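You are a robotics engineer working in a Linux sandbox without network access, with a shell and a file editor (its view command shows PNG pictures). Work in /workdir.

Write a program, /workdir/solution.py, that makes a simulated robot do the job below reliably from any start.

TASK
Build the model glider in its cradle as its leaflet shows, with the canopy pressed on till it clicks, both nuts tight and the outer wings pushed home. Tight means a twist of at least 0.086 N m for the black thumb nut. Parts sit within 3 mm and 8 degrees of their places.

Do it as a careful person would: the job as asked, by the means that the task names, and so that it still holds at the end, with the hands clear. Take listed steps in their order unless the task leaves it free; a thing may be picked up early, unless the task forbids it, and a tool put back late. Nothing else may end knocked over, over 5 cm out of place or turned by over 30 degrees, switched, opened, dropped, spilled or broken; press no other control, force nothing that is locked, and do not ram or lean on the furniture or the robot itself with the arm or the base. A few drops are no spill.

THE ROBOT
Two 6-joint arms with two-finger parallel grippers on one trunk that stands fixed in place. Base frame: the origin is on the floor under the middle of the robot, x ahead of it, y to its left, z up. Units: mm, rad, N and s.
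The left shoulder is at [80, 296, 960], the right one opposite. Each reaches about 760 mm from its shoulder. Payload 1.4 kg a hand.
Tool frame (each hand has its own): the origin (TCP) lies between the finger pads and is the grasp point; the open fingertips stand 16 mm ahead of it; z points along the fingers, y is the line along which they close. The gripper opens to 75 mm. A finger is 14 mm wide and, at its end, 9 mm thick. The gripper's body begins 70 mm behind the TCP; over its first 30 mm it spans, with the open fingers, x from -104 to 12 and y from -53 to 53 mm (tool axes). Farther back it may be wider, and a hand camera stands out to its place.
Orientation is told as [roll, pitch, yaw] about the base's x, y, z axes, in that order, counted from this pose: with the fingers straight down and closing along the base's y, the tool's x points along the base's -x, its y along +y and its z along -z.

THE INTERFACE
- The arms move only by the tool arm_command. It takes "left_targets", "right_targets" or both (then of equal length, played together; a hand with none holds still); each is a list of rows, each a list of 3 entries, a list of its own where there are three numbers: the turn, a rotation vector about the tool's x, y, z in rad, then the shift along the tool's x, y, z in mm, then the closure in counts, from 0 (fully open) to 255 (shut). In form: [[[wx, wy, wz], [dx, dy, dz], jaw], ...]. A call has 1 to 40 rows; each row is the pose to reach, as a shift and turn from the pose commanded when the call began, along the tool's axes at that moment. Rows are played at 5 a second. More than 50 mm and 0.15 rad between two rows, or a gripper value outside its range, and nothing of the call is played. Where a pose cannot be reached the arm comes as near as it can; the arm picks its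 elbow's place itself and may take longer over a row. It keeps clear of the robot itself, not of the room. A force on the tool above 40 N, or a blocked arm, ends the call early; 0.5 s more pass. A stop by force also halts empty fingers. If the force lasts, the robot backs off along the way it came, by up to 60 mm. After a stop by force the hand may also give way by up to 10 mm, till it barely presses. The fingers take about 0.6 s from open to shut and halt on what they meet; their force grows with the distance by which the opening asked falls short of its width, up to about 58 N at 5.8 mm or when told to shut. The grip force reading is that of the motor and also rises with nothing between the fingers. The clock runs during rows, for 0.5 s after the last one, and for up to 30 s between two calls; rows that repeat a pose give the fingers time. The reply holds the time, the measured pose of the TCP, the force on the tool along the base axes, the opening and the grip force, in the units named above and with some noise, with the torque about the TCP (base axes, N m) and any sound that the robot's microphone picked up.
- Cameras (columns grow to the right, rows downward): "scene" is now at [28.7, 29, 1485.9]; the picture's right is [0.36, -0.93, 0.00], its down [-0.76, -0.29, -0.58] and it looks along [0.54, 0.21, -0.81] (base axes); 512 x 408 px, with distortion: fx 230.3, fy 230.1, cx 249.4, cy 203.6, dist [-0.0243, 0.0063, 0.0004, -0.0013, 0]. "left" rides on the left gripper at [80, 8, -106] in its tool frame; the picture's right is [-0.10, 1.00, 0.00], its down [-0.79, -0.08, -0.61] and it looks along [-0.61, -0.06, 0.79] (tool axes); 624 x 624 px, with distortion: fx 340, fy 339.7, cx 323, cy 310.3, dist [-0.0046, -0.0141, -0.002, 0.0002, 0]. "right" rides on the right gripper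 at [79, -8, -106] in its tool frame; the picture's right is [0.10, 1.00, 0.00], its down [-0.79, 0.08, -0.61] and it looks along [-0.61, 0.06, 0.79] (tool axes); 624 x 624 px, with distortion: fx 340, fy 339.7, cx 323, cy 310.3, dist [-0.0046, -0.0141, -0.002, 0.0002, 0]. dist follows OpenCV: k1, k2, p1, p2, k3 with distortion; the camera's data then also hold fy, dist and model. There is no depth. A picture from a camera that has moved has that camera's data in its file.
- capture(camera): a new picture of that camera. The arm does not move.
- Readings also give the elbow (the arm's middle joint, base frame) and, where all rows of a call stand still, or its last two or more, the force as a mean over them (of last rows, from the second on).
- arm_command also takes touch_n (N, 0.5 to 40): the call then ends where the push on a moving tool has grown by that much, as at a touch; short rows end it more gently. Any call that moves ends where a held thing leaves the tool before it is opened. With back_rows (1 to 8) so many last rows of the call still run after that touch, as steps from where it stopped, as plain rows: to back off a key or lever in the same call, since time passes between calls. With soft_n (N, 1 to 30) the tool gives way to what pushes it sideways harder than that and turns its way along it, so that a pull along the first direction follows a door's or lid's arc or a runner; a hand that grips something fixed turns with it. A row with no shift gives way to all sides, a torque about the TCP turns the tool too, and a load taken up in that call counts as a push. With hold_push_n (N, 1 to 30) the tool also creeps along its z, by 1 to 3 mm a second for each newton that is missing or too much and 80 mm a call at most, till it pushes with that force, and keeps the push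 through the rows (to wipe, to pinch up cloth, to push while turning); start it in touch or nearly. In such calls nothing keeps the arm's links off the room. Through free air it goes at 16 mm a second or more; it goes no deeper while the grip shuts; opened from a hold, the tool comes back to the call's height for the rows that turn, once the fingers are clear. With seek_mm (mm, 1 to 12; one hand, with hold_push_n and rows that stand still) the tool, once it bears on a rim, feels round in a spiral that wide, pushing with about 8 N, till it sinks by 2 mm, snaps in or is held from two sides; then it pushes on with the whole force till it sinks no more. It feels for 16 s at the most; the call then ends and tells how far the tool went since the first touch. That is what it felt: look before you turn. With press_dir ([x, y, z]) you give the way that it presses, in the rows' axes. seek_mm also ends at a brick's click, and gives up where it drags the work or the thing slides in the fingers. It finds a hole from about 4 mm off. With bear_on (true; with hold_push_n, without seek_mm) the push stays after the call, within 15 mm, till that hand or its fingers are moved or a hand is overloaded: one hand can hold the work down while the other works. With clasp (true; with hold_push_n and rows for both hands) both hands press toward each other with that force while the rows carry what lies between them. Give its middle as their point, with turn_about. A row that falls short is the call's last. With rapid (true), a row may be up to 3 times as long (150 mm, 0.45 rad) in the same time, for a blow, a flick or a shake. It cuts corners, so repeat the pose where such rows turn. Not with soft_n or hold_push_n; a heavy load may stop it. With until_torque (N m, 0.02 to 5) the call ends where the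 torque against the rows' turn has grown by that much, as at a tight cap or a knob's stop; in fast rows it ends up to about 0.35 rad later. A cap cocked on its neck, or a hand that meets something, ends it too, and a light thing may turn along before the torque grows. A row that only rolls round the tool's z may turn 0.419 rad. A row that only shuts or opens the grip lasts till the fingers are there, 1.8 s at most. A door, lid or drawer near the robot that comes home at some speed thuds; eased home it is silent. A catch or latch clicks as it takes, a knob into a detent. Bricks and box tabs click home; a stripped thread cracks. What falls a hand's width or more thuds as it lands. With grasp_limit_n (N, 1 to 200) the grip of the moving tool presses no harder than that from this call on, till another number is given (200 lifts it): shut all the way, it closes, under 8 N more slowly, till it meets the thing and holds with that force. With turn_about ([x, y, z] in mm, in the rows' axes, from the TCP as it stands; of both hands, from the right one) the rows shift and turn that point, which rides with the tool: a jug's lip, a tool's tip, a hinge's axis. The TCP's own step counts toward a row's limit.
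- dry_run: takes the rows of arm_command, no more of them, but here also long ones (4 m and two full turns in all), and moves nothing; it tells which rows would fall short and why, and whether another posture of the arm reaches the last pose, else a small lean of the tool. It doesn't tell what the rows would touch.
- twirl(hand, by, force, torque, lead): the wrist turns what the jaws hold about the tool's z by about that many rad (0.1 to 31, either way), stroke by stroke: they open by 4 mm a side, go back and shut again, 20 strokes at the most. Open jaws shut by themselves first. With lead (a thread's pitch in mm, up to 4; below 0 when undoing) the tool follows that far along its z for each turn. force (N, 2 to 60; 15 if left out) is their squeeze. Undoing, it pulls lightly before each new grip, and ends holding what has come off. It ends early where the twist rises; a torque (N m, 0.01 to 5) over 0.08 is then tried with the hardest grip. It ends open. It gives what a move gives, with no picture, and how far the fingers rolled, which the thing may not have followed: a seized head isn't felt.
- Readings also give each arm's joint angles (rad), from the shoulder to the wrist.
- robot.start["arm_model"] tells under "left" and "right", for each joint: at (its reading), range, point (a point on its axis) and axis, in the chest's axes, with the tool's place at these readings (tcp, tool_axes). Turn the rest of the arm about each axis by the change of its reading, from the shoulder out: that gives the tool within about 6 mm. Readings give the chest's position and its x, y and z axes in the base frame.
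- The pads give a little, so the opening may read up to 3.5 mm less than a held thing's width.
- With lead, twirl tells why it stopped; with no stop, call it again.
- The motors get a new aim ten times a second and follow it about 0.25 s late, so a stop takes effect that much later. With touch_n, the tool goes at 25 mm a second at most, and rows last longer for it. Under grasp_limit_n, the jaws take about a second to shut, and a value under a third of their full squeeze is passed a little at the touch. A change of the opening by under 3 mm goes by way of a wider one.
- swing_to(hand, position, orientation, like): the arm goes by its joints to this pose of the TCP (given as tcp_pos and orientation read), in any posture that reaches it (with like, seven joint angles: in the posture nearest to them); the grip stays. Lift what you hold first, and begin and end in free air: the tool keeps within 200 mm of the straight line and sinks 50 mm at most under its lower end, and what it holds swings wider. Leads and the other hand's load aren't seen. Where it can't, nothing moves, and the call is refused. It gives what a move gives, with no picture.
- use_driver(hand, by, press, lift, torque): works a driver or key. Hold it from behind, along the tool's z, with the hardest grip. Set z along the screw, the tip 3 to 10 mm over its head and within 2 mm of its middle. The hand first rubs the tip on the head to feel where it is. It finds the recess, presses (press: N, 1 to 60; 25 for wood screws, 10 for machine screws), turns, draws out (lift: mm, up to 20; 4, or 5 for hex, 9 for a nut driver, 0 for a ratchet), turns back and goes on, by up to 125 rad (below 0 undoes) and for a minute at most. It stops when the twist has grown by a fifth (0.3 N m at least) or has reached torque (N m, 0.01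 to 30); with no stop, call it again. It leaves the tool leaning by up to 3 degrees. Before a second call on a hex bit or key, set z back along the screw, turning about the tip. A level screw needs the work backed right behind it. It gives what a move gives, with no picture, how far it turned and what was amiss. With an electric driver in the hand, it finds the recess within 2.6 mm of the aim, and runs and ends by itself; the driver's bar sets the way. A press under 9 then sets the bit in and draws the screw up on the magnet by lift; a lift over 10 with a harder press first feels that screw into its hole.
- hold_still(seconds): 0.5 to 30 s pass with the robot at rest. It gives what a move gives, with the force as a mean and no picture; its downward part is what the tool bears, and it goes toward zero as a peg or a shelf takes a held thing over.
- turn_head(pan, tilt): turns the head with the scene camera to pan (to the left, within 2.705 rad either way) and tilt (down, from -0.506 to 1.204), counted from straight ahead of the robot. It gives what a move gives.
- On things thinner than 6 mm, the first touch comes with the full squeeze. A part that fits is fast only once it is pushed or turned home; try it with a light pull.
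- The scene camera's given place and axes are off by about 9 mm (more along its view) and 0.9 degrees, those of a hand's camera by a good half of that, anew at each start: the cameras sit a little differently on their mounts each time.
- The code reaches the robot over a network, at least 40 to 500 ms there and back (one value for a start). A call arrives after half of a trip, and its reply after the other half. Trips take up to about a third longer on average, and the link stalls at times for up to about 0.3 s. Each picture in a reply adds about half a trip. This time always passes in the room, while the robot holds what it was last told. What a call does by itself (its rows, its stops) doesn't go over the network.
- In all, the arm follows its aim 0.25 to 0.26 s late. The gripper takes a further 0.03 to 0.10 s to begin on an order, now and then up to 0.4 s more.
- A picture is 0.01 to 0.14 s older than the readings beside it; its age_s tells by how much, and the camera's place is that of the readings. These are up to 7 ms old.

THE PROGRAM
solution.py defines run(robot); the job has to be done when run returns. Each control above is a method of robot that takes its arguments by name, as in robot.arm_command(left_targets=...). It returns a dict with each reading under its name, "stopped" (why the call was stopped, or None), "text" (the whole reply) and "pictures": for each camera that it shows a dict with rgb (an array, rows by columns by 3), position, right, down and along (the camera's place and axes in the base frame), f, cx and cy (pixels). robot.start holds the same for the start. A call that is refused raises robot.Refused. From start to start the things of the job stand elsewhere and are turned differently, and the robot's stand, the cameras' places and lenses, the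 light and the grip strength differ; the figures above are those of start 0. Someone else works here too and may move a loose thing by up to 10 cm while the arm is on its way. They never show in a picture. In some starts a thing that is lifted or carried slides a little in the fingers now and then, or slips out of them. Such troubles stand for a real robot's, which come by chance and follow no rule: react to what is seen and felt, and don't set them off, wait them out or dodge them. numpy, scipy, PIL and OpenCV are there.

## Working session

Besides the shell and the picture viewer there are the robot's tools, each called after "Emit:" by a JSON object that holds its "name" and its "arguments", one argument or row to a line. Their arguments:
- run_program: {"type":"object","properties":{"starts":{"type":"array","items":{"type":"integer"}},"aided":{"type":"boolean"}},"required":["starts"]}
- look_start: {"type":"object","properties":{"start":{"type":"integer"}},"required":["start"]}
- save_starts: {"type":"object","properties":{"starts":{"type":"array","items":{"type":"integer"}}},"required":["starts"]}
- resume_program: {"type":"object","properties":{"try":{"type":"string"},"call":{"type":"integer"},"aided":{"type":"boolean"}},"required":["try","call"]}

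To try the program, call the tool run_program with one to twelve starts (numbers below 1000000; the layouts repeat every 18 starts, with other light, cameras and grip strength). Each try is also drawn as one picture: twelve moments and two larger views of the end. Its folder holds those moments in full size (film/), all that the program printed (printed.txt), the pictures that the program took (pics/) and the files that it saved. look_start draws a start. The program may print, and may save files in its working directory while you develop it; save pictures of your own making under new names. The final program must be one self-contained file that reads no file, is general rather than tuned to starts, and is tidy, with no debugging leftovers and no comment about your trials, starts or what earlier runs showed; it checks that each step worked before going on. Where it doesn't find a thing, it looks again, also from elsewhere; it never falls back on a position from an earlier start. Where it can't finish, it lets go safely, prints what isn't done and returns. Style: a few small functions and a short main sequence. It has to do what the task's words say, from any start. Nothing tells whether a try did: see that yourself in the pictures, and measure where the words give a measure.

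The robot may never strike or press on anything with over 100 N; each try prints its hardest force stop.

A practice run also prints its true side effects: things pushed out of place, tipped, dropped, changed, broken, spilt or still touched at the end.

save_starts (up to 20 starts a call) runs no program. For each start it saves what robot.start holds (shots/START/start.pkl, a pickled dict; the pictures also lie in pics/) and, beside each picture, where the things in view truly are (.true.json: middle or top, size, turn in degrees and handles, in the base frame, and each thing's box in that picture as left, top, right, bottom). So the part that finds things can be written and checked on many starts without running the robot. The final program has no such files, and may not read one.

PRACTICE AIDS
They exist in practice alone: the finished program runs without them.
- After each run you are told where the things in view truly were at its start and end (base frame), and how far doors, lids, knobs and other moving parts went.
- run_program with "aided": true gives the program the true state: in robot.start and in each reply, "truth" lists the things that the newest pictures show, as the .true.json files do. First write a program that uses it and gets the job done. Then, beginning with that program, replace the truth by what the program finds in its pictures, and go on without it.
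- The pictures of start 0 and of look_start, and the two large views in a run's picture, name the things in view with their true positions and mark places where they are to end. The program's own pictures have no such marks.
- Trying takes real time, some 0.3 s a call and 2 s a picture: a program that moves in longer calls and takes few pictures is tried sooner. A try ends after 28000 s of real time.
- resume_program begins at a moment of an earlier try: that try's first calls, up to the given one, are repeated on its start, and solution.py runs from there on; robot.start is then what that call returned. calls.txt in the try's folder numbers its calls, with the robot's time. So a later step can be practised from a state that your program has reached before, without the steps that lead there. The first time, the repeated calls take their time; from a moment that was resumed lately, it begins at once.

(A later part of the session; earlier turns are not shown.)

View /tmp/m1.png

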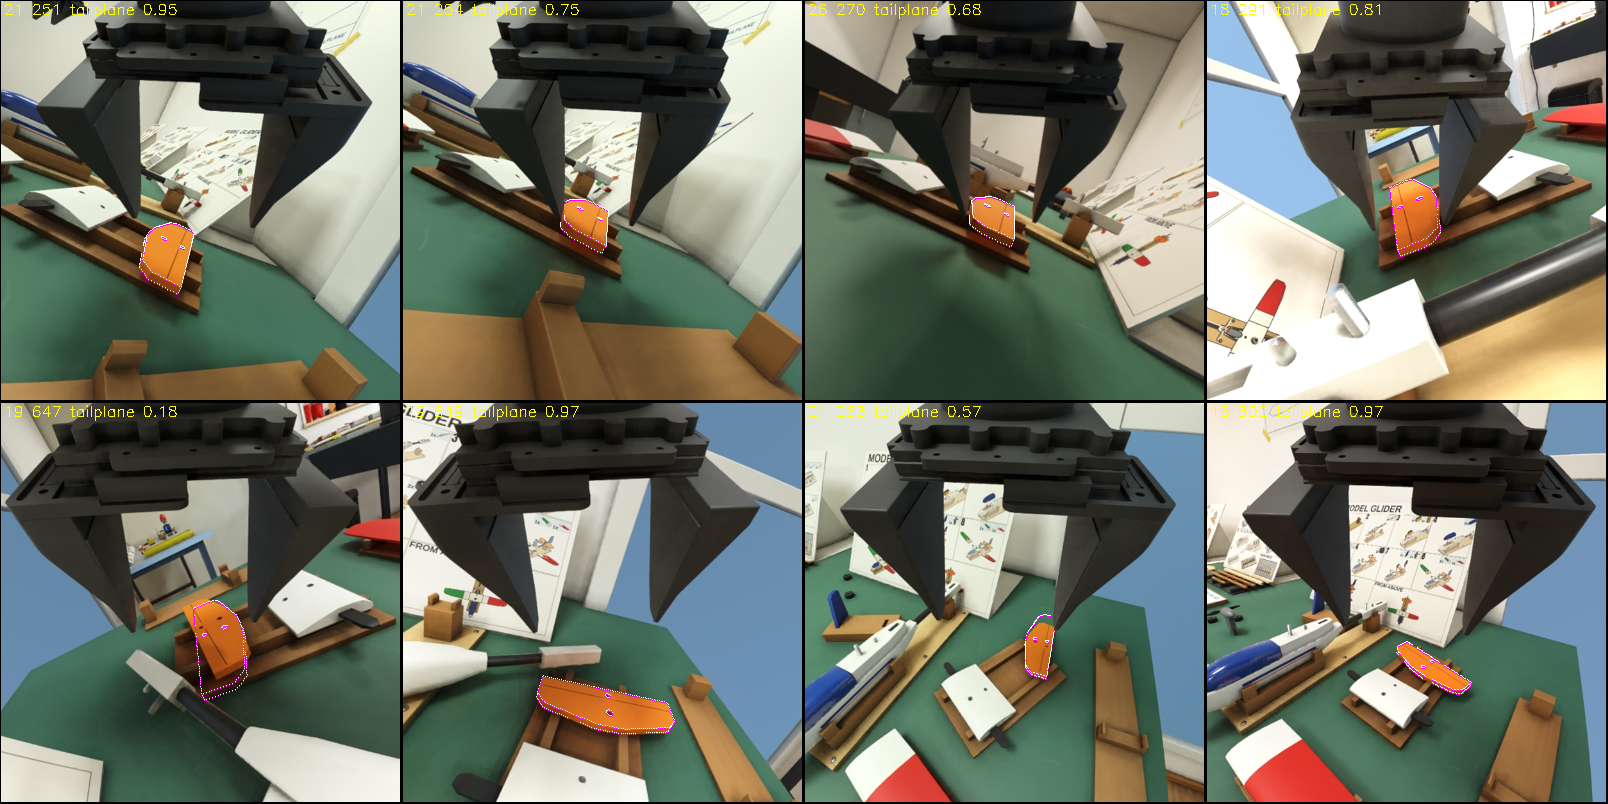

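```bash
cd /workdir; wc -l src/*.py; ls dev runs | head -120
```

```text
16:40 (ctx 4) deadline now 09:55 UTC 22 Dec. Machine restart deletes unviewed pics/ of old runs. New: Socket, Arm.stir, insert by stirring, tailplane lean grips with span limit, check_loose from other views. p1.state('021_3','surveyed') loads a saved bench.
   17 src/00_head.py
  151 src/10_geometry.py
  166 src/20_models.py
  222 src/30_vision.py
  202 src/40_arm.py
  118 src/45_parts.py
  172 src/50_bench.py
  114 src/55_plan.py
  273 src/60_skills.py
   75 src/70_main.py
 1510 total
dev:
ba.py
ba_008_start14.pkl
base0.py
base1.py
build.py
cal14.pkl
cal14.py
cams14.pkl
cams14_0.pkl
cams14_1.pkl
cr.pkl
data.py
ed.py
errfit.py
fits.py
geo.py
grip.pkl
harness.py
jt.py
kin.py
kin0.py
lib.py
logs.py
mock.py
models_before3.py
models_fit.py
models_fit2.py
models_src.py
mont.py
off.py
ov.py
p1.py
pk.py
plot.py
poses14.pkl
poses14_1.pkl
refine.py
refine2.py
sfm.py
shapes.py
sum.sh
survey.py
truth.py
x1.py
x2.py
x3.py
x4.py
x5.py
x6.py
x_survey.py

runs:
002_start1
003_start7
004_start7
005_start14
005_start7
006_start7
007_start14
008_start14
009_start14
010_start14
010_start3
011_start14
012_start14
013_start14
014_start14
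015_start14
016_start14
017_start14
018_start0
018_start12
018_start14
018_start3
018_start5
018_start9
019_start5
020_start5
021_start0
021_start10
021_start12
021_start14
021_start3
021_start4
021_start5
021_start8
022_start18
022_start19
022_start21
022_start26
022_start28
022_start32
```

```bash
cd /workdir; cat src/40_arm.py src/45_parts.py
```

```text
# ---------------------------------------------------------------- arms

DOWN = np.diag([-1.0, 1, -1])
LINKS, ELBOW_BEND, WRIST_TO_TCP = np.array([264, np.hypot(245, 60), 74]), np.arctan2(60, 245), np.array([44, 0, 166.35])
LOWEST, HIGHEST = np.array([-2.5, -1.5, 0.4, -1.536, -1.536, -2.059]), np.array([2.5, 2.059, 3.05, 1.536, 1.536, 2.059])
# What the readings miss: the shoulder's shift, the joints' offsets, their flex and play under load, and the tool's seat.
ERROR_SPREAD = np.r_[20, 20, 5, 0.05, 0.012, 0.012, 0.03, 0.03, 0.03, 0.002, 0.002, 0.005, 0.005, [0.002] * 4, spread(0.7, 0.4)]
FRICTION = np.array([3, 8, 6, 6, 4, 3]) / 1000  # by this much each moving joint trails its command
USUAL_ERRORS = np.r_[np.zeros(9), 0.001, 0.001, 0.005, 0.002, [0.002] * 4, np.zeros(6)]


class Trouble(Exception):
    """A step has not gone as it should."""


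def link_ends(joints):
    """Radius and height of the elbow, of the forearm's end and of the wrist, from the shoulder."""
    slopes = np.cumsum(joints[1:4]) - (0, ELBOW_BEND, 0)
    return 20 + np.cumsum(LINKS * np.sin(slopes)), np.cumsum(LINKS * np.cos(slopes))


def forward(joints):
    radius, height = link_ends(joints)
    turn = rz(joints[0]) @ ry(joints[1:4].sum() - np.pi) @ rx(joints[4]) @ rz(joints[5]) @ DOWN
    return pose(rz(joints[0]) @ (radius[2], 0, height[2]) + turn @ WRIST_TO_TCP, turn)


def inverse(tool):
    """The joints for a pose of the tool, or for an array of poses. Out of reach, the elbow comes out beyond its limit."""
    turn = tool[..., :3, :3] @ DOWN
    x, y, z = np.moveaxis(tool[..., :3, 3] - tool[..., :3, :3] @ WRIST_TO_TCP, -1, 0)
    azimuth = np.arctan2(y, x)
    cos, sin = np.cos(azimuth)[..., None], np.sin(azimuth)[..., None]
    outward, sideways = cos * turn[..., 0, :] + sin * turn[..., 1, :], cos * turn[..., 1, :] - sin * turn[..., 0, :]
    slope = np.pi + np.arctan2(outward[..., 2], turn[..., 2, 2])
    radius, height = np.hypot(x, y) - 20 - LINKS[2] * np.sin(slope), z - LINKS[2] * np.cos(slope)
    stretch = (radius ** 2 + height ** 2 - LINKS[0] ** 2 - LINKS[1] ** 2) / (2 * LINKS[0] * LINKS[1])
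    bend = np.arccos(stretch.clip(-1, 1))
    shoulder = np.arctan2(radius, height) - np.arctan2(LINKS[1] * np.sin(bend), LINKS[0] + LINKS[1] * np.cos(bend))
    elbow, lean, roll = bend + ELBOW_BEND, -np.arcsin(sideways[..., 2].clip(-1, 1)), np.arctan2(sideways[..., 0], sideways[..., 1])
    return np.stack([azimuth, shoulder, elbow, slope - shoulder - elbow, lean, roll], -1)


def leeway(joints):
    return np.minimum(joints - LOWEST, HIGHEST - joints).min(-1)


def deflection(joints, errors):
    """How far the links stand from the joints' readings."""
    (elbow, forearm, wrist), slope = link_ends(joints)[0], joints[1:4].sum()
    hand = wrist + 66 * np.sin(slope) * np.cos(joints[4])
    load = 0.01 * np.array([1.2 * elbow + forearm + 1.2 * hand, forearm + 1.2 * hand - 2.2 * elbow,
                            1.2 * (hand - forearm), 55 * np.sin(joints[4]) * np.cos(slope)])
    return errors[3:9] + np.r_[0, errors[9:13] * load + errors[13:17] * np.tanh(load / 0.05), 0]


def separation(one, other, lever=100):
    """The distance between two poses in mm, a turn counted at the end of a lever."""
    return norm(to_step(inv(one) @ other) * (1, 1, 1, lever, lever, lever))


def steps_between(start, end, stride):
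    """Evenly spaced joints from start to end, near enough to each other for rows."""
    steps = (to_step(inv(forward(a)) @ forward(b)) for a, b in pairwise(np.linspace(start, end, 5)))
    sweep = 4 * max(max(norm(step[:3]), 333 * norm(step[3:])) for step in steps)
    return list(np.linspace(start, end, int(sweep / stride) + 2)[1:])


class Arm(Thing):
    """An arm with its hand and camera. Its pose is that of the fingers, corrected for what the readings miss."""

    def __init__(self, robot, name, side):
        super().__init__(name, hand_shape())
        self.robot, self.side, self.shoulder = robot, side, pose((60, 300 * side, 960))
        self.errors, self.sightings, self.jaw, self.load, self.clicked = USUAL_ERRORS.copy(), [], 0, None, False
        self.fingers = {side: Thing('finger', finger_shape(side), parent=self) for side in (1, -1)}
        self.take(robot.start)
        self.aim, self.picture = self.joints, None
        self.mount = self.rated_mount = inv(self.shoulder @ forward(self.joints)) @ camera_pose(robot.start['pictures'][name])

    def tool(self, joints, errors=None):
        errors = self.errors if errors is None else errors
        return pose(errors[:3]) @ self.shoulder @ forward(joints + deflection(joints, errors)) @ from_step(errors[17:])

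    def solve_roughly(self, tools):
        return inverse(inv(pose(self.errors[:3]) @ self.shoulder) @ tools @ from_step(-self.errors[17:])) - self.errors[3:9]

    def solve(self, tool):
        """The joints' readings at which the fingers truly have this pose."""
        rough = self.solve_roughly(tool)
        return rough + self.errors[3:9] - deflection(rough, self.errors)

    def take(self, reply):
        turn = Rotation.from_euler('xyz', reply[self.name + '_orientation']).as_matrix() @ DOWN
        self.read(pose(reply[self.name + '_tcp_pos'], turn))
        self.width = reply[self.name + '_width']
        self.clicked |= bool(re.search('heard:.*(snap|click)', reply['text']))
        self.force, self.torque = np.array(reply[self.name + '_wrist_force']), np.array(reply[self.name + '_ft_torque'])  #dev
        for side, finger in self.fingers.items():
            finger.place = pose((0, side * self.width / 2, 0))
        return reply

    def read(self, reading):
        self.joints = inverse(inv(self.shoulder) @ reading)
        self.place = self.tool(self.joints)

    def look(self):
        shot = self.robot.capture(camera=self.name)['pictures'][self.name]
        self.read(camera_pose(shot) @ inv(self.rated_mount))
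        picture = Picture(shot, self.pose @ self.mount)
        picture.shot, picture.joints = shot, self.joints
        picture.cover([self, *self.fingers.values()])
        self.picture = picture
        return picture

    def find_fingers(self, shots):
        """Finds how the camera sits on the hand, from pictures of the open fingers."""
        pictures = [Picture(shot, self.mount) for shot in shots]
        one = Thing('finger', self.fingers[1].shape, self.fingers[1].place)
        other = Thing('finger', self.fingers[-1].shape, inv(one.place) @ self.fingers[-1].place, one)
        for shift in (5, 1):
            fit(pictures, one, spread(shift, 0.4), [one, other], self.mount)
        self.mount = self.fingers[1].place @ inv(one.pose) @ self.mount

    def calibrate(self, landmark):
        """Finds the errors that best explain where the camera has seen a fixed landmark."""
        def misses(scaled):
            errors = USUAL_ERRORS + scaled * ERROR_SPREAD
            seen = [to_step(inv(landmark) @ self.tool(joints, errors) @ self.mount @ sighting) for joints, sighting in self.sightings]
            return np.r_[(np.array(seen) / spread(0.5, 0.15)).ravel(), scaled]
        scaled = least_squares(misses, (self.errors - USUAL_ERRORS) / ERROR_SPREAD, max_nfev=8).x
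        self.errors = USUAL_ERRORS + scaled * ERROR_SPREAD
        self.place = self.tool(self.joints)

    def play(self, path, stride=40, **options):
        """Commands the joints through the path, and keeps track of where the command ends. False if a twist ended it."""
        if leeway(np.array(path)).min() < min(leeway(self.aim), 0):
            raise Trouble(f'the {self.name} arm cannot reach that far')
        path = [joints for start, end in pairwise([self.aim, *path]) for joints in steps_between(start, end, stride)]
        for first in range(0, len(path), 40):
            part, origin = path[first:first + 40], inv(forward(self.aim))
            rows = [[step[3:].tolist(), step[:3].tolist(), self.jaw] for step in (to_step(origin @ forward(joints)) for joints in part)]
            reply = self.take(self.robot.arm_command(**{self.name + '_targets': rows}, rapid=stride > 45, **options))
            short = re.search(r'as far as the arm can: row (\d+)', reply['text'])
            self.aim = part[int(short[1]) - 1] if short else self.joints if reply['stopped'] else part[-1]
            if 'torque grew' in (reply['stopped'] or ''):
                return False
            if 'left the tool' in (reply['stopped'] or ''):
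                self.lose_load()
            if short or reply['stopped']:
                raise Trouble(f'the {self.name} arm was stopped: {reply["stopped"] or "out of reach"}')
        return True

    def lose_load(self):
        if self.load:
            self.load.forget()
        self.load = None

    def follow(self, corners):
        """Moves through these joints' readings, in free air."""
        lag = FRICTION * np.tanh(np.diff([self.joints, *corners], axis=0) / 0.015)
        self.play(np.clip(np.array(corners) + lag, LOWEST + 0.005, HIGHEST - 0.005))

    def line_to(self, goal, stride=15):
        """Moves the fingers straight to the goal."""
        step, lag = to_step(inv(self.pose) @ goal), self.aim - self.joints
        shares = np.linspace(0, 1, int(separation(self.pose, goal, 330) / stride) + 2)[1:]
        path = np.array([self.solve(self.pose @ from_step(share * step)) for share in shares])
        kept = np.exp(-abs(path - self.joints) / 0.015)
        self.play(path + kept * lag + (1 - kept) * FRICTION * np.sign(path - self.joints))

    def poise(self, goal, way, within, tries=5):
        """Comes up to the goal along the way. Each move ends a little off by chance, so it is made anew till the readings agree."""
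        end = self.solve(goal)
        back = self.solve(pose(-7 * way) @ goal) - end
        aim = end - FRICTION * np.tanh(back / 0.005)
        for _ in range(tries):
            self.play([aim + back, aim + back / 2, aim], 15)
            miss = (self.pose - goal)[:3, 3]
            note('poise', self, goal)  #dev
            if norm(np.cross(miss, way)) < within and abs(miss @ way) < 2 * within:
                break
            aim += np.clip(0.7 * (end - self.joints), -0.02, 0.02)

    def stir(self, centre, axes):
        """Goes twice round an ellipse with these half-axes and back to its centre. Each mm that the fingers are held back is worth about a newton."""
        count = np.arange(1, 22)
        shifts = np.minimum(1, np.minimum(count, 21 - count) / 3)[:, None] * np.c_[np.cos(0.6 * count), np.sin(0.6 * count)] @ axes
        path = [self.solve(pose(shift) @ centre) for shift in shifts]
        path = [joints for joints in path[:-1] if leeway(joints) > 0.01] + path[-1:]
        self.play(path + FRICTION * np.tanh(np.diff([self.joints, *path], axis=0) / 0.001))

    def open_to(self, width):
        self.jaw = int(np.clip(round(255 * (1 - width / 75)), 0, 255))
        self.play([self.aim])

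    def renew_aim(self):
        """Sets the command outright, which rows only ever change by steps."""
        self.aim = self.joints + np.clip(self.aim - self.joints, -0.015, 0.015)
        tool = self.shoulder @ forward(self.aim)
        turn = Rotation.from_matrix(tool[:3, :3] @ DOWN).as_euler('xyz')
        self.take(self.robot.swing_to(hand=self.name, position=tool[:3, 3].tolist(), orientation=turn.tolist()))
# ---------------------------------------------------------------- the parts, how to hold them and where they go

Grip = namedtuple('Grip', 'tool width cost')
ACROSS, ALONG, AROUND = np.radians([0, 180]), np.radians([90, 270]), np.radians(np.arange(0, 360, 15))
LIFT = np.outer((0, 15, 50), UP)
DIHEDRAL, THREAD = 0.12, 5.5


def grips(shape, spots, yaws, leans, tilts, span):
    """Poses of the tool in a part's frame, at all tilts about the line of closing. A spot gives the pads' x and y, the height
    of the fingertips, and a cost. A lean slants the line of closing. No pad pinches the part's front beyond the span."""
    found, surface = [], np.vstack([shape.points, shape.skin])
    for (x, y, floor, cost), yaw, lean, tilt in product(spots, yaws, np.radians(leans), np.radians(tilts)):
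        height = floor + 5 * np.cos(tilt) + 6 * abs(np.sin(tilt))
        tool = pose((x, y, height), ry(-lean) @ rz(yaw) @ ry(-tilt) @ DOWN) @ pose((0, 0, -11))
        side, across, depth = apply(inv(tool), surface).T
        between = (side < 6) & (side > 0.87 * depth - 20.5) & (abs(depth) < 16)
        held, on_pads = across[between], across[between & (side > -6)]
        front = min(surface[between][[held.argmin(), held.argmax()]], key=lambda point: point[0])
        if abs(front[1]) < span and np.ptp(held) < np.ptp(on_pads) + 4:
            found.append(Grip(tool @ pose((0, (held.min() + held.max()) / 2, 0)), np.ptp(held), cost + tilt ** 2 + 2 * lean + 10 * lean ** 2))
    return found


class Socket(namedtuple('Socket', 'body seat depth way')):
    """Where a part goes: its pose on the body, and how deep it goes in along which of its own axes."""

    @property
    def pose(self):
        return self.body.pose @ self.seat

    @property
    def inward(self):
        return self.pose[:3, :3] @ self.way

    def tool(self, arm, before, aside=0):
        """The tool's pose that holds the load so far before the seat. At the end of the arm's reach the load leans a little."""
        place = self.pose[:3, 3] - before * self.inward + aside
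        tools = np.array([pose(place, ry(-lean) @ self.pose[:3, :3]) for lean in np.radians(range(8))]) @ inv(arm.load.place)
        return tools[np.minimum(leeway(arm.solve_roughly(pose((4, 0, 0)) @ tools)), 0.04).argmax()]


class Part(Thing):
    """A part of the glider. Its seat is its place on the body that takes it; it goes in by its depth, along its way.
    It goes in just as well with any of its turns about the vertical, and at a pinch with any of its slants.
    It rests on its holder, if it has one, at that height."""

    def __init__(self, name, shape, body, seat, depth, spots, yaws=ACROSS, leans=(0,), tilts=range(-45, 66, 5), span=np.inf,
                 turns=(0,), slants=(0,), holder=None, height=0, way=(0, 0, -1), push=6):
        super().__init__(name, shape)
        self.grips = grips(shape, spots, yaws, leans, tilts, span)
        self.turns = np.array([pose(turn=ry(-slant) @ rz(turn)) for turn, slant in product(turns, slants)])
        self.body, self.seat, self.depth, self.way = body, seat, depth, np.array(way, float)
        self.holder, self.upright = holder and Thing(name + "'s holder", holder), pose((0, 0, TABLE + height))
        self.rest, self.origin, self.push = self.upright, None, push

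    @property
    def lying(self):
        """Its pose, with the height and slant that its way of resting gives it."""
        shift = self.pose @ inv(self.rest)
        level = pose(turn=rz(heading(shift))) @ self.rest
        return pose((self.middle - apply(level, self.shape.middle)) * (1, 1, 0)) @ level

    @property
    def on_holder(self):
        return self.holder is not None and self.rest is self.upright

    def forget(self):
        self.parent = self.place = None

    @property
    def goal(self):
        return (self.body.goal if self.body.parent is None and isinstance(self.body, Part) else self.body.pose) @ self.seat

    @property
    def entry(self):
        """Shifts from the goal that the hand passes through."""
        mouth = self.goal[:3, :3] @ self.way * -(self.depth + 12)
        return [*LIFT[:2], mouth, mouth + (0, 0, 25)]


def glider_parts(cradle):
    """The parts in the order of the leaflet."""
    def by_chord(rear, spans, floors, leans):
        spots = [(rear, side * y, floor, y / 40 + (floor + 3) / 8) for y, side, floor in product(spans, (1, -1), floors) if y or side > 0]
        return dict(spots=spots, yaws=ALONG, leans=leans, height=18, push=4.5)

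    def nut(name, x, z):
        return Part(name, nut_shape(), fuselage, pose((x, 0, z + THREAD)), 3.5, [(0, 0, 2.5, 0)], AROUND, turns=AROUND, push=3.5)

    def wing(colour, side):
        rails = [box(-30, 30, side * y0, side * y1, -18, top) for y0, y1, top in ((13, 133, -12), (19, 27, 0), (119, 127, 0))]
        spots = [(28, side * y, floor, cost) for y, floor, cost in ((10, -3, 0), (38, -3, 0.5), (60, -3, 1), (38, 0.5, 1.5))]
        return Part(colour + ' wing', wing_shape(colour, side), centre, pose((0, side * 45.6, -0.3), rx(side * DIHEDRAL)), 25, spots, ALONG,
                    holder=Shape([('', rail) for rail in rails]), height=18, way=(0, -side, 0), push=9)

    fuselage = Part('fuselage', fuselage_shape(), cradle, pose((4.6, 0, 29.8)), 9.5, [(20, 0, 13, 0), (-5, 0, 13, 0.5), (-25, 0, 13, 1)],
                    holder=trestle_shape(), height=16)
    centre = Part('wing centre', centre_shape(), fuselage, pose((29.5, 0, 45.7)), 17.5,
                  holder=rack_shape(-41, 130, 50, 30), **by_chord(28, (20, 40), (-3, 0.5), (0, 6, 12)))
    parts = [fuselage,
             Part('battery', battery_shape(), fuselage, pose((-34.65, 0, 15.7)), 14, [(0, 0, 16.5, 0)], turns=ACROSS),
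             Part('weight', weight_shape(), fuselage, pose((-68.6, 0, 16.2)), 13.5, [(0, 0, 16.5, 0)], AROUND, turns=AROUND),
             Part('canopy', canopy_shape(), fuselage, pose((-50, 0, 29.8)), 11, [(8, 0, 2.5, 0)], push=10),
             Part('tailplane', tailplane_shape(), fuselage, pose((182.25, 0, 31.5)), 13.5, holder=rack_shape(-128, 43, 50, 30),
                  tilts=range(-40, 56, 5), span=51, slants=(0, 0.07), **by_chord(21, (0, 14, 42, 46, 50, 54, 57, 60, 63), (1,), (0, 6, 12, 16, 20, 23, 26))),
             centre, nut('wing nut', 19.3, 55.7), nut('tail nut', 175.05, 37.3),
             Part('fin', fin_shape(), fuselage, pose((216.9, 0, 31.5)), 11, [(8, 0, 22, 0), (13, 0, 35, 0.2), (3, 0, 22, 0.5), (7, 0, 35, 0.6), (11, 0, 42, 0.9)], holder=stand_shape(), height=20),
             Part('pod', pod_shape(), fuselage, pose((74.1, 0, 33.7)), 12, [(-1, 0, 42, 0)]),
             wing('green', 1), wing('red', -1)]
    return {part.name: part for part in parts}


def fixtures(cradle):
    """What the hands keep clear of besides the parts: the leaflet, the other kits on the table, and the robot's trunk."""
    blocks = {'leaflet': apply(pose((227, 0, 0), ry(0.64)), box(0, 60, -135, 255, 0, 340)), 'other kits': box(-130, 300, 480, 800, 0, 55)}
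    found = [Thing(name, Shape([('white', block)]), cradle.pose) for name, block in blocks.items()]
    return [*found, Thing('trunk', Shape([('black', box(-200, 115, -380, 380, 600, 1060))]), pose())]
```

```bash
cd /workdir; cat src/50_bench.py src/55_plan.py
```

```text
# ---------------------------------------------------------------- the bench: what is where, and ways between

SURE, FAINT = 0.62, 0.5  # the share of a thing's outline that must show; the pod's dull and slender one shows less
SIGHT = np.array([-0.22, 0, 0.975])


def gaps(bodies, obstacles, most):
    """How near shapes at poses come to the table and to each obstacle."""
    found = np.full(1 + len(obstacles), float(most))
    for shape, where in bodies:
        found[0] = min(found[0], apply(where, shape.corners)[:, 2].min() - TABLE)
        for k, thing in enumerate(obstacles, 1):
            between = inv(thing.pose) @ where
            if thing.shape.gap(apply(between, shape.middle)[None], shape.radius + most) < shape.radius + most:
                found[k] = min(found[k], thing.shape.gap(apply(between, shape.probes), most), shape.gap(apply(inv(between), thing.shape.probes), most))
    return found


def hand_at(arm, tool, width):
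    return [(arm.shape, tool)] + [(finger.shape, tool @ pose((0, side * width / 2, 0))) for side, finger in arm.fingers.items()]


class Bench:
    """The robot's arms and all that is known to be on the table."""

    def __init__(self, robot):
        self.robot = robot
        self.arms = [Arm(robot, 'left', 1), Arm(robot, 'right', -1)]
        self.cradle = Thing('cradle', cradle_shape())
        self.parts, self.fixtures = glider_parts(self.cradle), []

    @property
    def things(self):
        holders = [part.holder for part in self.parts.values() if part.holder]
        return [thing for thing in (self.cradle, *self.parts.values(), *holders) if thing.place is not None]

    def obstacles(self, *ignored):
        return [thing for thing in self.things if not any(thing.rides_on(other) for other in ignored)] + self.fixtures

    def clearance(self, arm, joints):
        tool = arm.tool(joints)
        load = [(arm.load.shape, tool @ arm.load.place)] if arm.load else []
        return gaps(hand_at(arm, tool, arm.width) + load, self.obstacles(arm), 25).min()

    def travel(self, arm, end):
        """Takes the arm to these joints by the lowest clear way, with the other arm out of it."""
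        for other in self.arms:
            if other is not arm and abs(other.joints - self.parking(other)).max() > 0.1 and not other.load:
                self.travel_alone(other, self.parking(other))
        self.travel_alone(arm, end)

    def travel_alone(self, arm, end):
        if leeway(end) < 0:
            raise Trouble(f'the {arm.name} arm cannot reach that far')
        wanted, ways = min(self.clearance(arm, arm.joints), self.clearance(arm, end)) - 2, []
        for lift in [*np.outer((0, 0.08, 0.16, 0.28, 0.45), (0, 1, 0, 0, 0, 0)), *np.outer((0.15, 0.3, 0.5), (0, 1, -0.9, 0, 0, 0))]:
            corners = [arm.joints - lift, end - lift, end] if lift.any() else [end]
            path = [joints for start, stop in pairwise([arm.joints, *corners]) for joints in steps_between(start, stop, 25)]
            ways.append((min(self.clearance(arm, joints) for joints in path), corners))
            if ways[-1][0] >= wanted:
                break
        clear, corners = max(ways, key=lambda way: way[0])
        if clear < min(wanted, 4):
            raise Trouble(f'no clear way for the {arm.name} arm')
        arm.follow(corners)

    @staticmethod
    def parking(arm):
        return np.array([arm.side * 0.9, 0.0, 1.6, 1.3, 0, 0])

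    def views(self, arm, point, distance):
        """Joints at which the camera has the point in the open part of its picture, the plainest views first."""
        azimuth, found = np.arctan2(*(point - arm.shoulder[:3, 3])[1::-1]), []
        for turn, lean, tilt in product(np.radians([0, 40, -40, 80, -80]), np.radians([0, 20, -20, 40, -40]), np.radians(np.arange(-15, 61, 15))):
            tool = pose(point, rz(azimuth + turn) @ rx(lean) @ ry(-tilt) @ DOWN) @ pose(-arm.mount[:3, 3] - distance * SIGHT)
            joints = arm.solve(tool)
            if leeway(joints) > 0.15 and tool[2, 3] > TABLE + 130 and self.clearance(arm, joints) >= 25:
                found.append((tilt ** 2 + lean ** 2 + 0.2 * turn ** 2, joints))
        return [joints for _, joints in sorted(found, key=lambda view: view[0])]

    def search(self, picture, thing, rest, sigma, rider=None):
        """Looks for the thing, with what may come with it, all over a picture. Returns how sure the best find is, and its pose."""
        others = [other for other in self.things if not other.rides_on(thing) and other is not getattr(thing, 'holder', None)]
        finds = [(0, None)]
        for guess in guesses(picture, thing.shape, rest, others):
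            trial = Thing(thing.name, thing.shape, guess)
            riders = [Thing('rider', *rider, trial)] if rider else []
            for scale in (1, 0.5):
                support = fit([picture], trial, sigma * scale, [trial, *riders, *others], pose(trial.middle, rz(heading(guess @ inv(rest)))))
            shown = picture.shows(apply(trial.pose, thing.shape.skin), others).mean()
            solid = [other for other in others + self.fixtures if 'holder' not in other.name]
            if shown > 0.5 and all(other.shape.gap(apply(inv(other.pose), trial.middle[None]), 3) > 2 for other in solid):
                finds.append((support, trial.pose))
        return max(finds, key=lambda find: find[0])

    def find_cradle(self):
        shot = self.robot.start['pictures']['scene']
        for pan in (0, 0.4, -0.4, None):
            support, where = self.search(Picture(shot, camera_pose(shot)), self.cradle, pose((0, 0, TABLE)), spread((6, 6, 1), (0.5, 0.5, 3)))
            if support > 0.7:
                self.cradle.place = self.cradle.anchor = pose((*where[:2, 3], TABLE), rz(heading(where)))
                self.fixtures = fixtures(self.cradle)
                return
            if pan is None:
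                raise Trouble('the cradle was not found')
            for arm in self.arms:
                self.travel_alone(arm, self.parking(arm))
            self.robot.turn_head(pan=pan, tilt=1.0)
            shot = self.robot.capture(camera='scene')['pictures']['scene']

    def sight_cradle(self, picture, unsure):
        """Where a picture shows the cradle, and how sure that is."""
        home, finds = self.cradle.anchor, [(0, None)]
        for guess in [home, *(guesses(picture, self.cradle.shape, pose((0, 0, TABLE)), [], 3) if unsure > 0.2 else [])]:
            trial = Thing('cradle', self.cradle.shape, guess)
            for sigma in (spread(3 + 9 * unsure, 0.5 + 2 * unsure), spread(2 + 4 * unsure, 0.7 + unsure), spread(2, 0.7)):
                support = fit([picture], trial, sigma, [trial])
            if separation(trial.pose, home, 250) < 25 + 70 * unsure:
                finds.append((support, trial.pose))
        return max(finds, key=lambda find: find[0])

    def calibrate(self, arm):
        """Looks at the cradle from very different postures, to learn how far the arm's readings are off."""
        shots = [self.robot.start['pictures'][arm.name]]
        arm.find_fingers(shots)
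        views = self.views(arm, apply(self.cradle.pose, (60, 0, 10)), 310)
        visited = [views[0]]
        while len(arm.sightings) < 6:
            if len(visited) > 14:
                raise Trouble(f'the {arm.name} camera does not make out the cradle')
            self.travel(arm, visited[-1])
            picture = arm.look()
            shots.append(picture.shot)
            support, where = self.sight_cradle(picture, 0.5 ** len(arm.sightings))
            if support: show(self, Thing('cradle', self.cradle.shape, where), [picture], self.cradle.anchor, support)  #dev
            if support > SURE:
                arm.sightings.append((picture.joints, inv(picture.camera) @ where))
                arm.calibrate(self.cradle.anchor)
            visited.append(max(views, key=lambda view: min(norm((view - old) * (1, 1, 1, 1, 1.5, 0.6)) for old in visited)))
        arm.find_fingers(shots)
        arm.calibrate(self.cradle.anchor)

    def spot(self, picture, part):
        """Looks for a loose part all over a picture, and notes where it is."""
        finds = []
        for in_holder in [pose(), pose(-np.array(SPARE_SLOT))] if part.name == 'fin' else [pose()]:
            rider = part.holder and (part.holder.shape, in_holder)
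            finds.append((*self.search(picture, part, part.upright, spread((4, 4, 1), (0.3, 0.3, 5)), rider), in_holder))
        support, where, in_holder = max(finds, key=lambda find: find[0])
        if support > 0.45: show(self, Thing(part.name, part.shape, where), [picture], where, support)  #dev
        if support < (FAINT if part.name == 'pod' else SURE):
            return False
        part.rest, part.place = part.upright, where
        if part.holder:
            part.holder.place = where @ in_holder
        return True

    def survey(self, wanted):
        """Looks over the table, from one place after another, until the parts are found."""
        for part in wanted:
            part.forget()
        spots = [(80, -170), (80, 140), (60, 330), (60, -300), (0, 0), (190, 280), (190, -200), (-50, 230), (-50, -180)]
        for choice, (x, y) in product((0, 4), spots):
            point = apply(self.cradle.pose, (x, y, 0))
            arm = self.arms[int(point[1] < 0)]
            for view in self.views(arm, point, 330)[choice:choice + 1]:
                self.travel(arm, view)
                picture = arm.look()
                wanted = [part for part in wanted if not self.spot(picture, part)]
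            if not wanted:
                return
        raise Trouble('not found: ' + ', '.join(part.name for part in wanted))
# ---------------------------------------------------------------- choosing arm and grip

Plan = namedtuple('Plan', 'cost arm grip goal')
ROOM = 8  # by this much the jaws stand wider than what they are to take


def strain(arm, tools, way):
    """For poses of the tool, a cost for how near the joints come to their limits."""
    least = np.min([leeway(arm.solve_roughly(pose(shift) @ tools)) for shift in way], axis=0)
    return np.where(least > 0.04, 0.1 / np.maximum(least, 0.04), np.inf)


def crowding(arm, tool, width, way, obstacles):
    """A cost for how near the hand comes to things on its way."""
    nearest = 10
    for shift in way:
        nearest = np.minimum(nearest, gaps(hand_at(arm, pose(shift) @ tool, width + ROOM), obstacles, 10))
        if nearest.min() < 0.8:
            return np.inf
    return ((10 - nearest) ** 2).sum() / 100


def is_hidden(point, camera, obstacles):
    return any(thing.shape.hides(apply(inv(thing.pose), [point]), apply(inv(thing.pose), camera[:3, 3]), 2)[0] for thing in obstacles)


def best_plan(arms, part, start, goal, entry, obstacles):
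    """The best arm and grip with which the part can be taken at the start and brought to the goal, or None."""
    def room(arm, grip, where, way):
        key = tuple((where @ grip.tool).round(1).flat)
        if key not in known:
            near = [thing for thing in obstacles if thing.shape.gap(apply(inv(thing.pose), (where @ grip.tool)[None, :3, 3]), 220) < 220]
            known[key] = crowding(arm, where @ grip.tool, grip.width, way, [Thing(part.name, part.shape, where), *near])
        return known[key]

    tools, ends = np.array([grip.tool for grip in part.grips]), goal @ part.turns
    costs = np.array([strain(arm, start @ tools, LIFT) + strain(arm, ends[:, None] @ tools, entry) for arm in arms])
    costs += np.add.outer(50 * abs(part.turns[:, 2, 0]), [grip.cost for grip in part.grips])
    known, best = {}, Plan(np.inf, None, None, None)
    for a, e, g in zip(*np.unravel_index(np.argsort(costs, axis=None), costs.shape)):
        arm, grip, cost = arms[a], part.grips[g], costs[a, e, g]
        if cost >= best.cost or (best.arm and len(known) > 100):
            break
        cost += room(arm, grip, start, LIFT)
        cost += cost < best.cost and is_hidden(apply(start, part.shape.middle), raised(start @ grip.tool @ arm.mount, 30), obstacles)
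        if cost < best.cost and cost + room(arm, grip, ends[e], entry) < best.cost:
            best = Plan(cost + room(arm, grip, ends[e], entry), arm, grip, ends[e])
    return best if best.arm else None


def when_due(bench, part):
    """The obstacles as they will stand when it is the part's turn."""
    parts, fin = list(bench.parts.values()), bench.parts['fin']
    earlier = [other for other in parts[:parts.index(part)] if other.parent is None]
    spare = [Thing('fin', fin.shape, fin.holder.pose @ pose(SPARE_SLOT))] if parts.index(part) < parts.index(fin) else []
    return bench.obstacles(part, *earlier) + spare + [Thing(other.name, other.shape, other.goal) for other in earlier]


def stopovers(bench, part):
    """Poses at which the part can be set down, to be taken anew."""
    if part.name == 'fin':
        nudged = [pose((x, y, 0)) @ part.holder.pose for x, y in ((0, 22), (-24, 24), (-34, 0), (0, 35), (24, 24), (0, -22))]
        return [part.holder.pose @ pose(SPARE_SLOT)] + [
            where for where in nudged if gaps([(part.holder.shape, where)], bench.obstacles(part, part.holder), 5)[1:].min() > 2]
    if part.name == 'tailplane':
        return [part.holder.pose @ pose((x, y, 0), rz(yaw)) for x, y, yaw in product((0, -18), (0, 15, -15), (0, 0.2, -0.2))]
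    if part.holder:
        return [part.holder.pose]
    others, spots = bench.obstacles(part) + when_due(bench, part), []
    for x, y in product(range(-60, 141, 20), range(-260, 381, 20)):
        spot = pose(apply(bench.cradle.pose, (x, y, 0)))
        room = min(other.shape.distance(apply(inv(other.pose), spot[None, :3, 3] + (0, 0, 10)))[0] for other in others)
        if abs(y) > 100 and room > part.shape.radius + 12:
            spots.append((abs(spot[0, 3] - 400) + abs(spot[1, 3] - 200) / 2 - 3 * min(room, 80), spot))
    chosen = []
    for _, spot in sorted(spots, key=lambda item: item[0]):
        if len(chosen) < 3 and all(separation(spot, other) > 70 for other in chosen):
            chosen.append(spot)
    return [spot @ pose(turn=rz(yaw)) for spot, yaw in product(chosen, np.radians([0, 45, -45, 90, -90]))]


def plan_stopover(bench, part):
    """If the part cannot go to its seat well from where it is: a plan that takes it to a better place."""
    later = when_due(bench, part)
    direct = best_plan(bench.arms, part, part.lying, part.goal, part.entry, later)
    if direct and direct.cost < (2.2 if part.name == 'fin' else np.inf if part.on_holder else 4.5):
        return None
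    best, least = None, direct.cost - 0.5 if direct else np.inf
    for tried, stopover in enumerate(stopovers(bench, part)):
        first = best_plan(bench.arms, part, part.lying, stopover, LIFT, bench.obstacles(part))
        second = first and first.cost < least and best_plan(bench.arms, part, stopover, part.goal, part.entry, later)
        if second and max(first.cost, second.cost) < least:
            best, least = first, max(first.cost, second.cost)
        if least < 2.7 + 0.2 * tried:
            break
    return best


def plan_strokes(bench, nut):
    """The arm, and poses of the tool in the seated nut's frame, for the longest clockwise stroke that is within reach and clear."""
    obstacles, runs = bench.obstacles(nut), []
    turns = np.array([pose(turn=rz(angle)) for angle in np.arange(2.6, -2.6, -0.1)])
    for arm, grip in product(bench.arms, nut.grips):
        if abs(heading(grip.tool[:3, :3] @ DOWN)) < 0.01 and grip.tool[2, 0] < 0.01:
            tools = raised(nut.goal, -THREAD) @ turns @ grip.tool
            costs = strain(arm, tools, LIFT[:2])
            costs = [cost + crowding(arm, tool, grip.width, LIFT[:1], obstacles) if cost < 2 else np.inf for tool, cost in zip(tools, costs)]
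            for first, count in product(range(len(turns)), range(6, 25)):
                if first + count <= len(turns):
                    runs.append((grip.cost + max(costs[first:first + count]) + 60 / count, arm, turns[first:first + count] @ grip.tool))
    cost, arm, stroke = min(runs, key=lambda run: run[0])
    if cost == np.inf:
        raise Trouble(f'the {nut.name} cannot be turned')
    return arm, stroke
```

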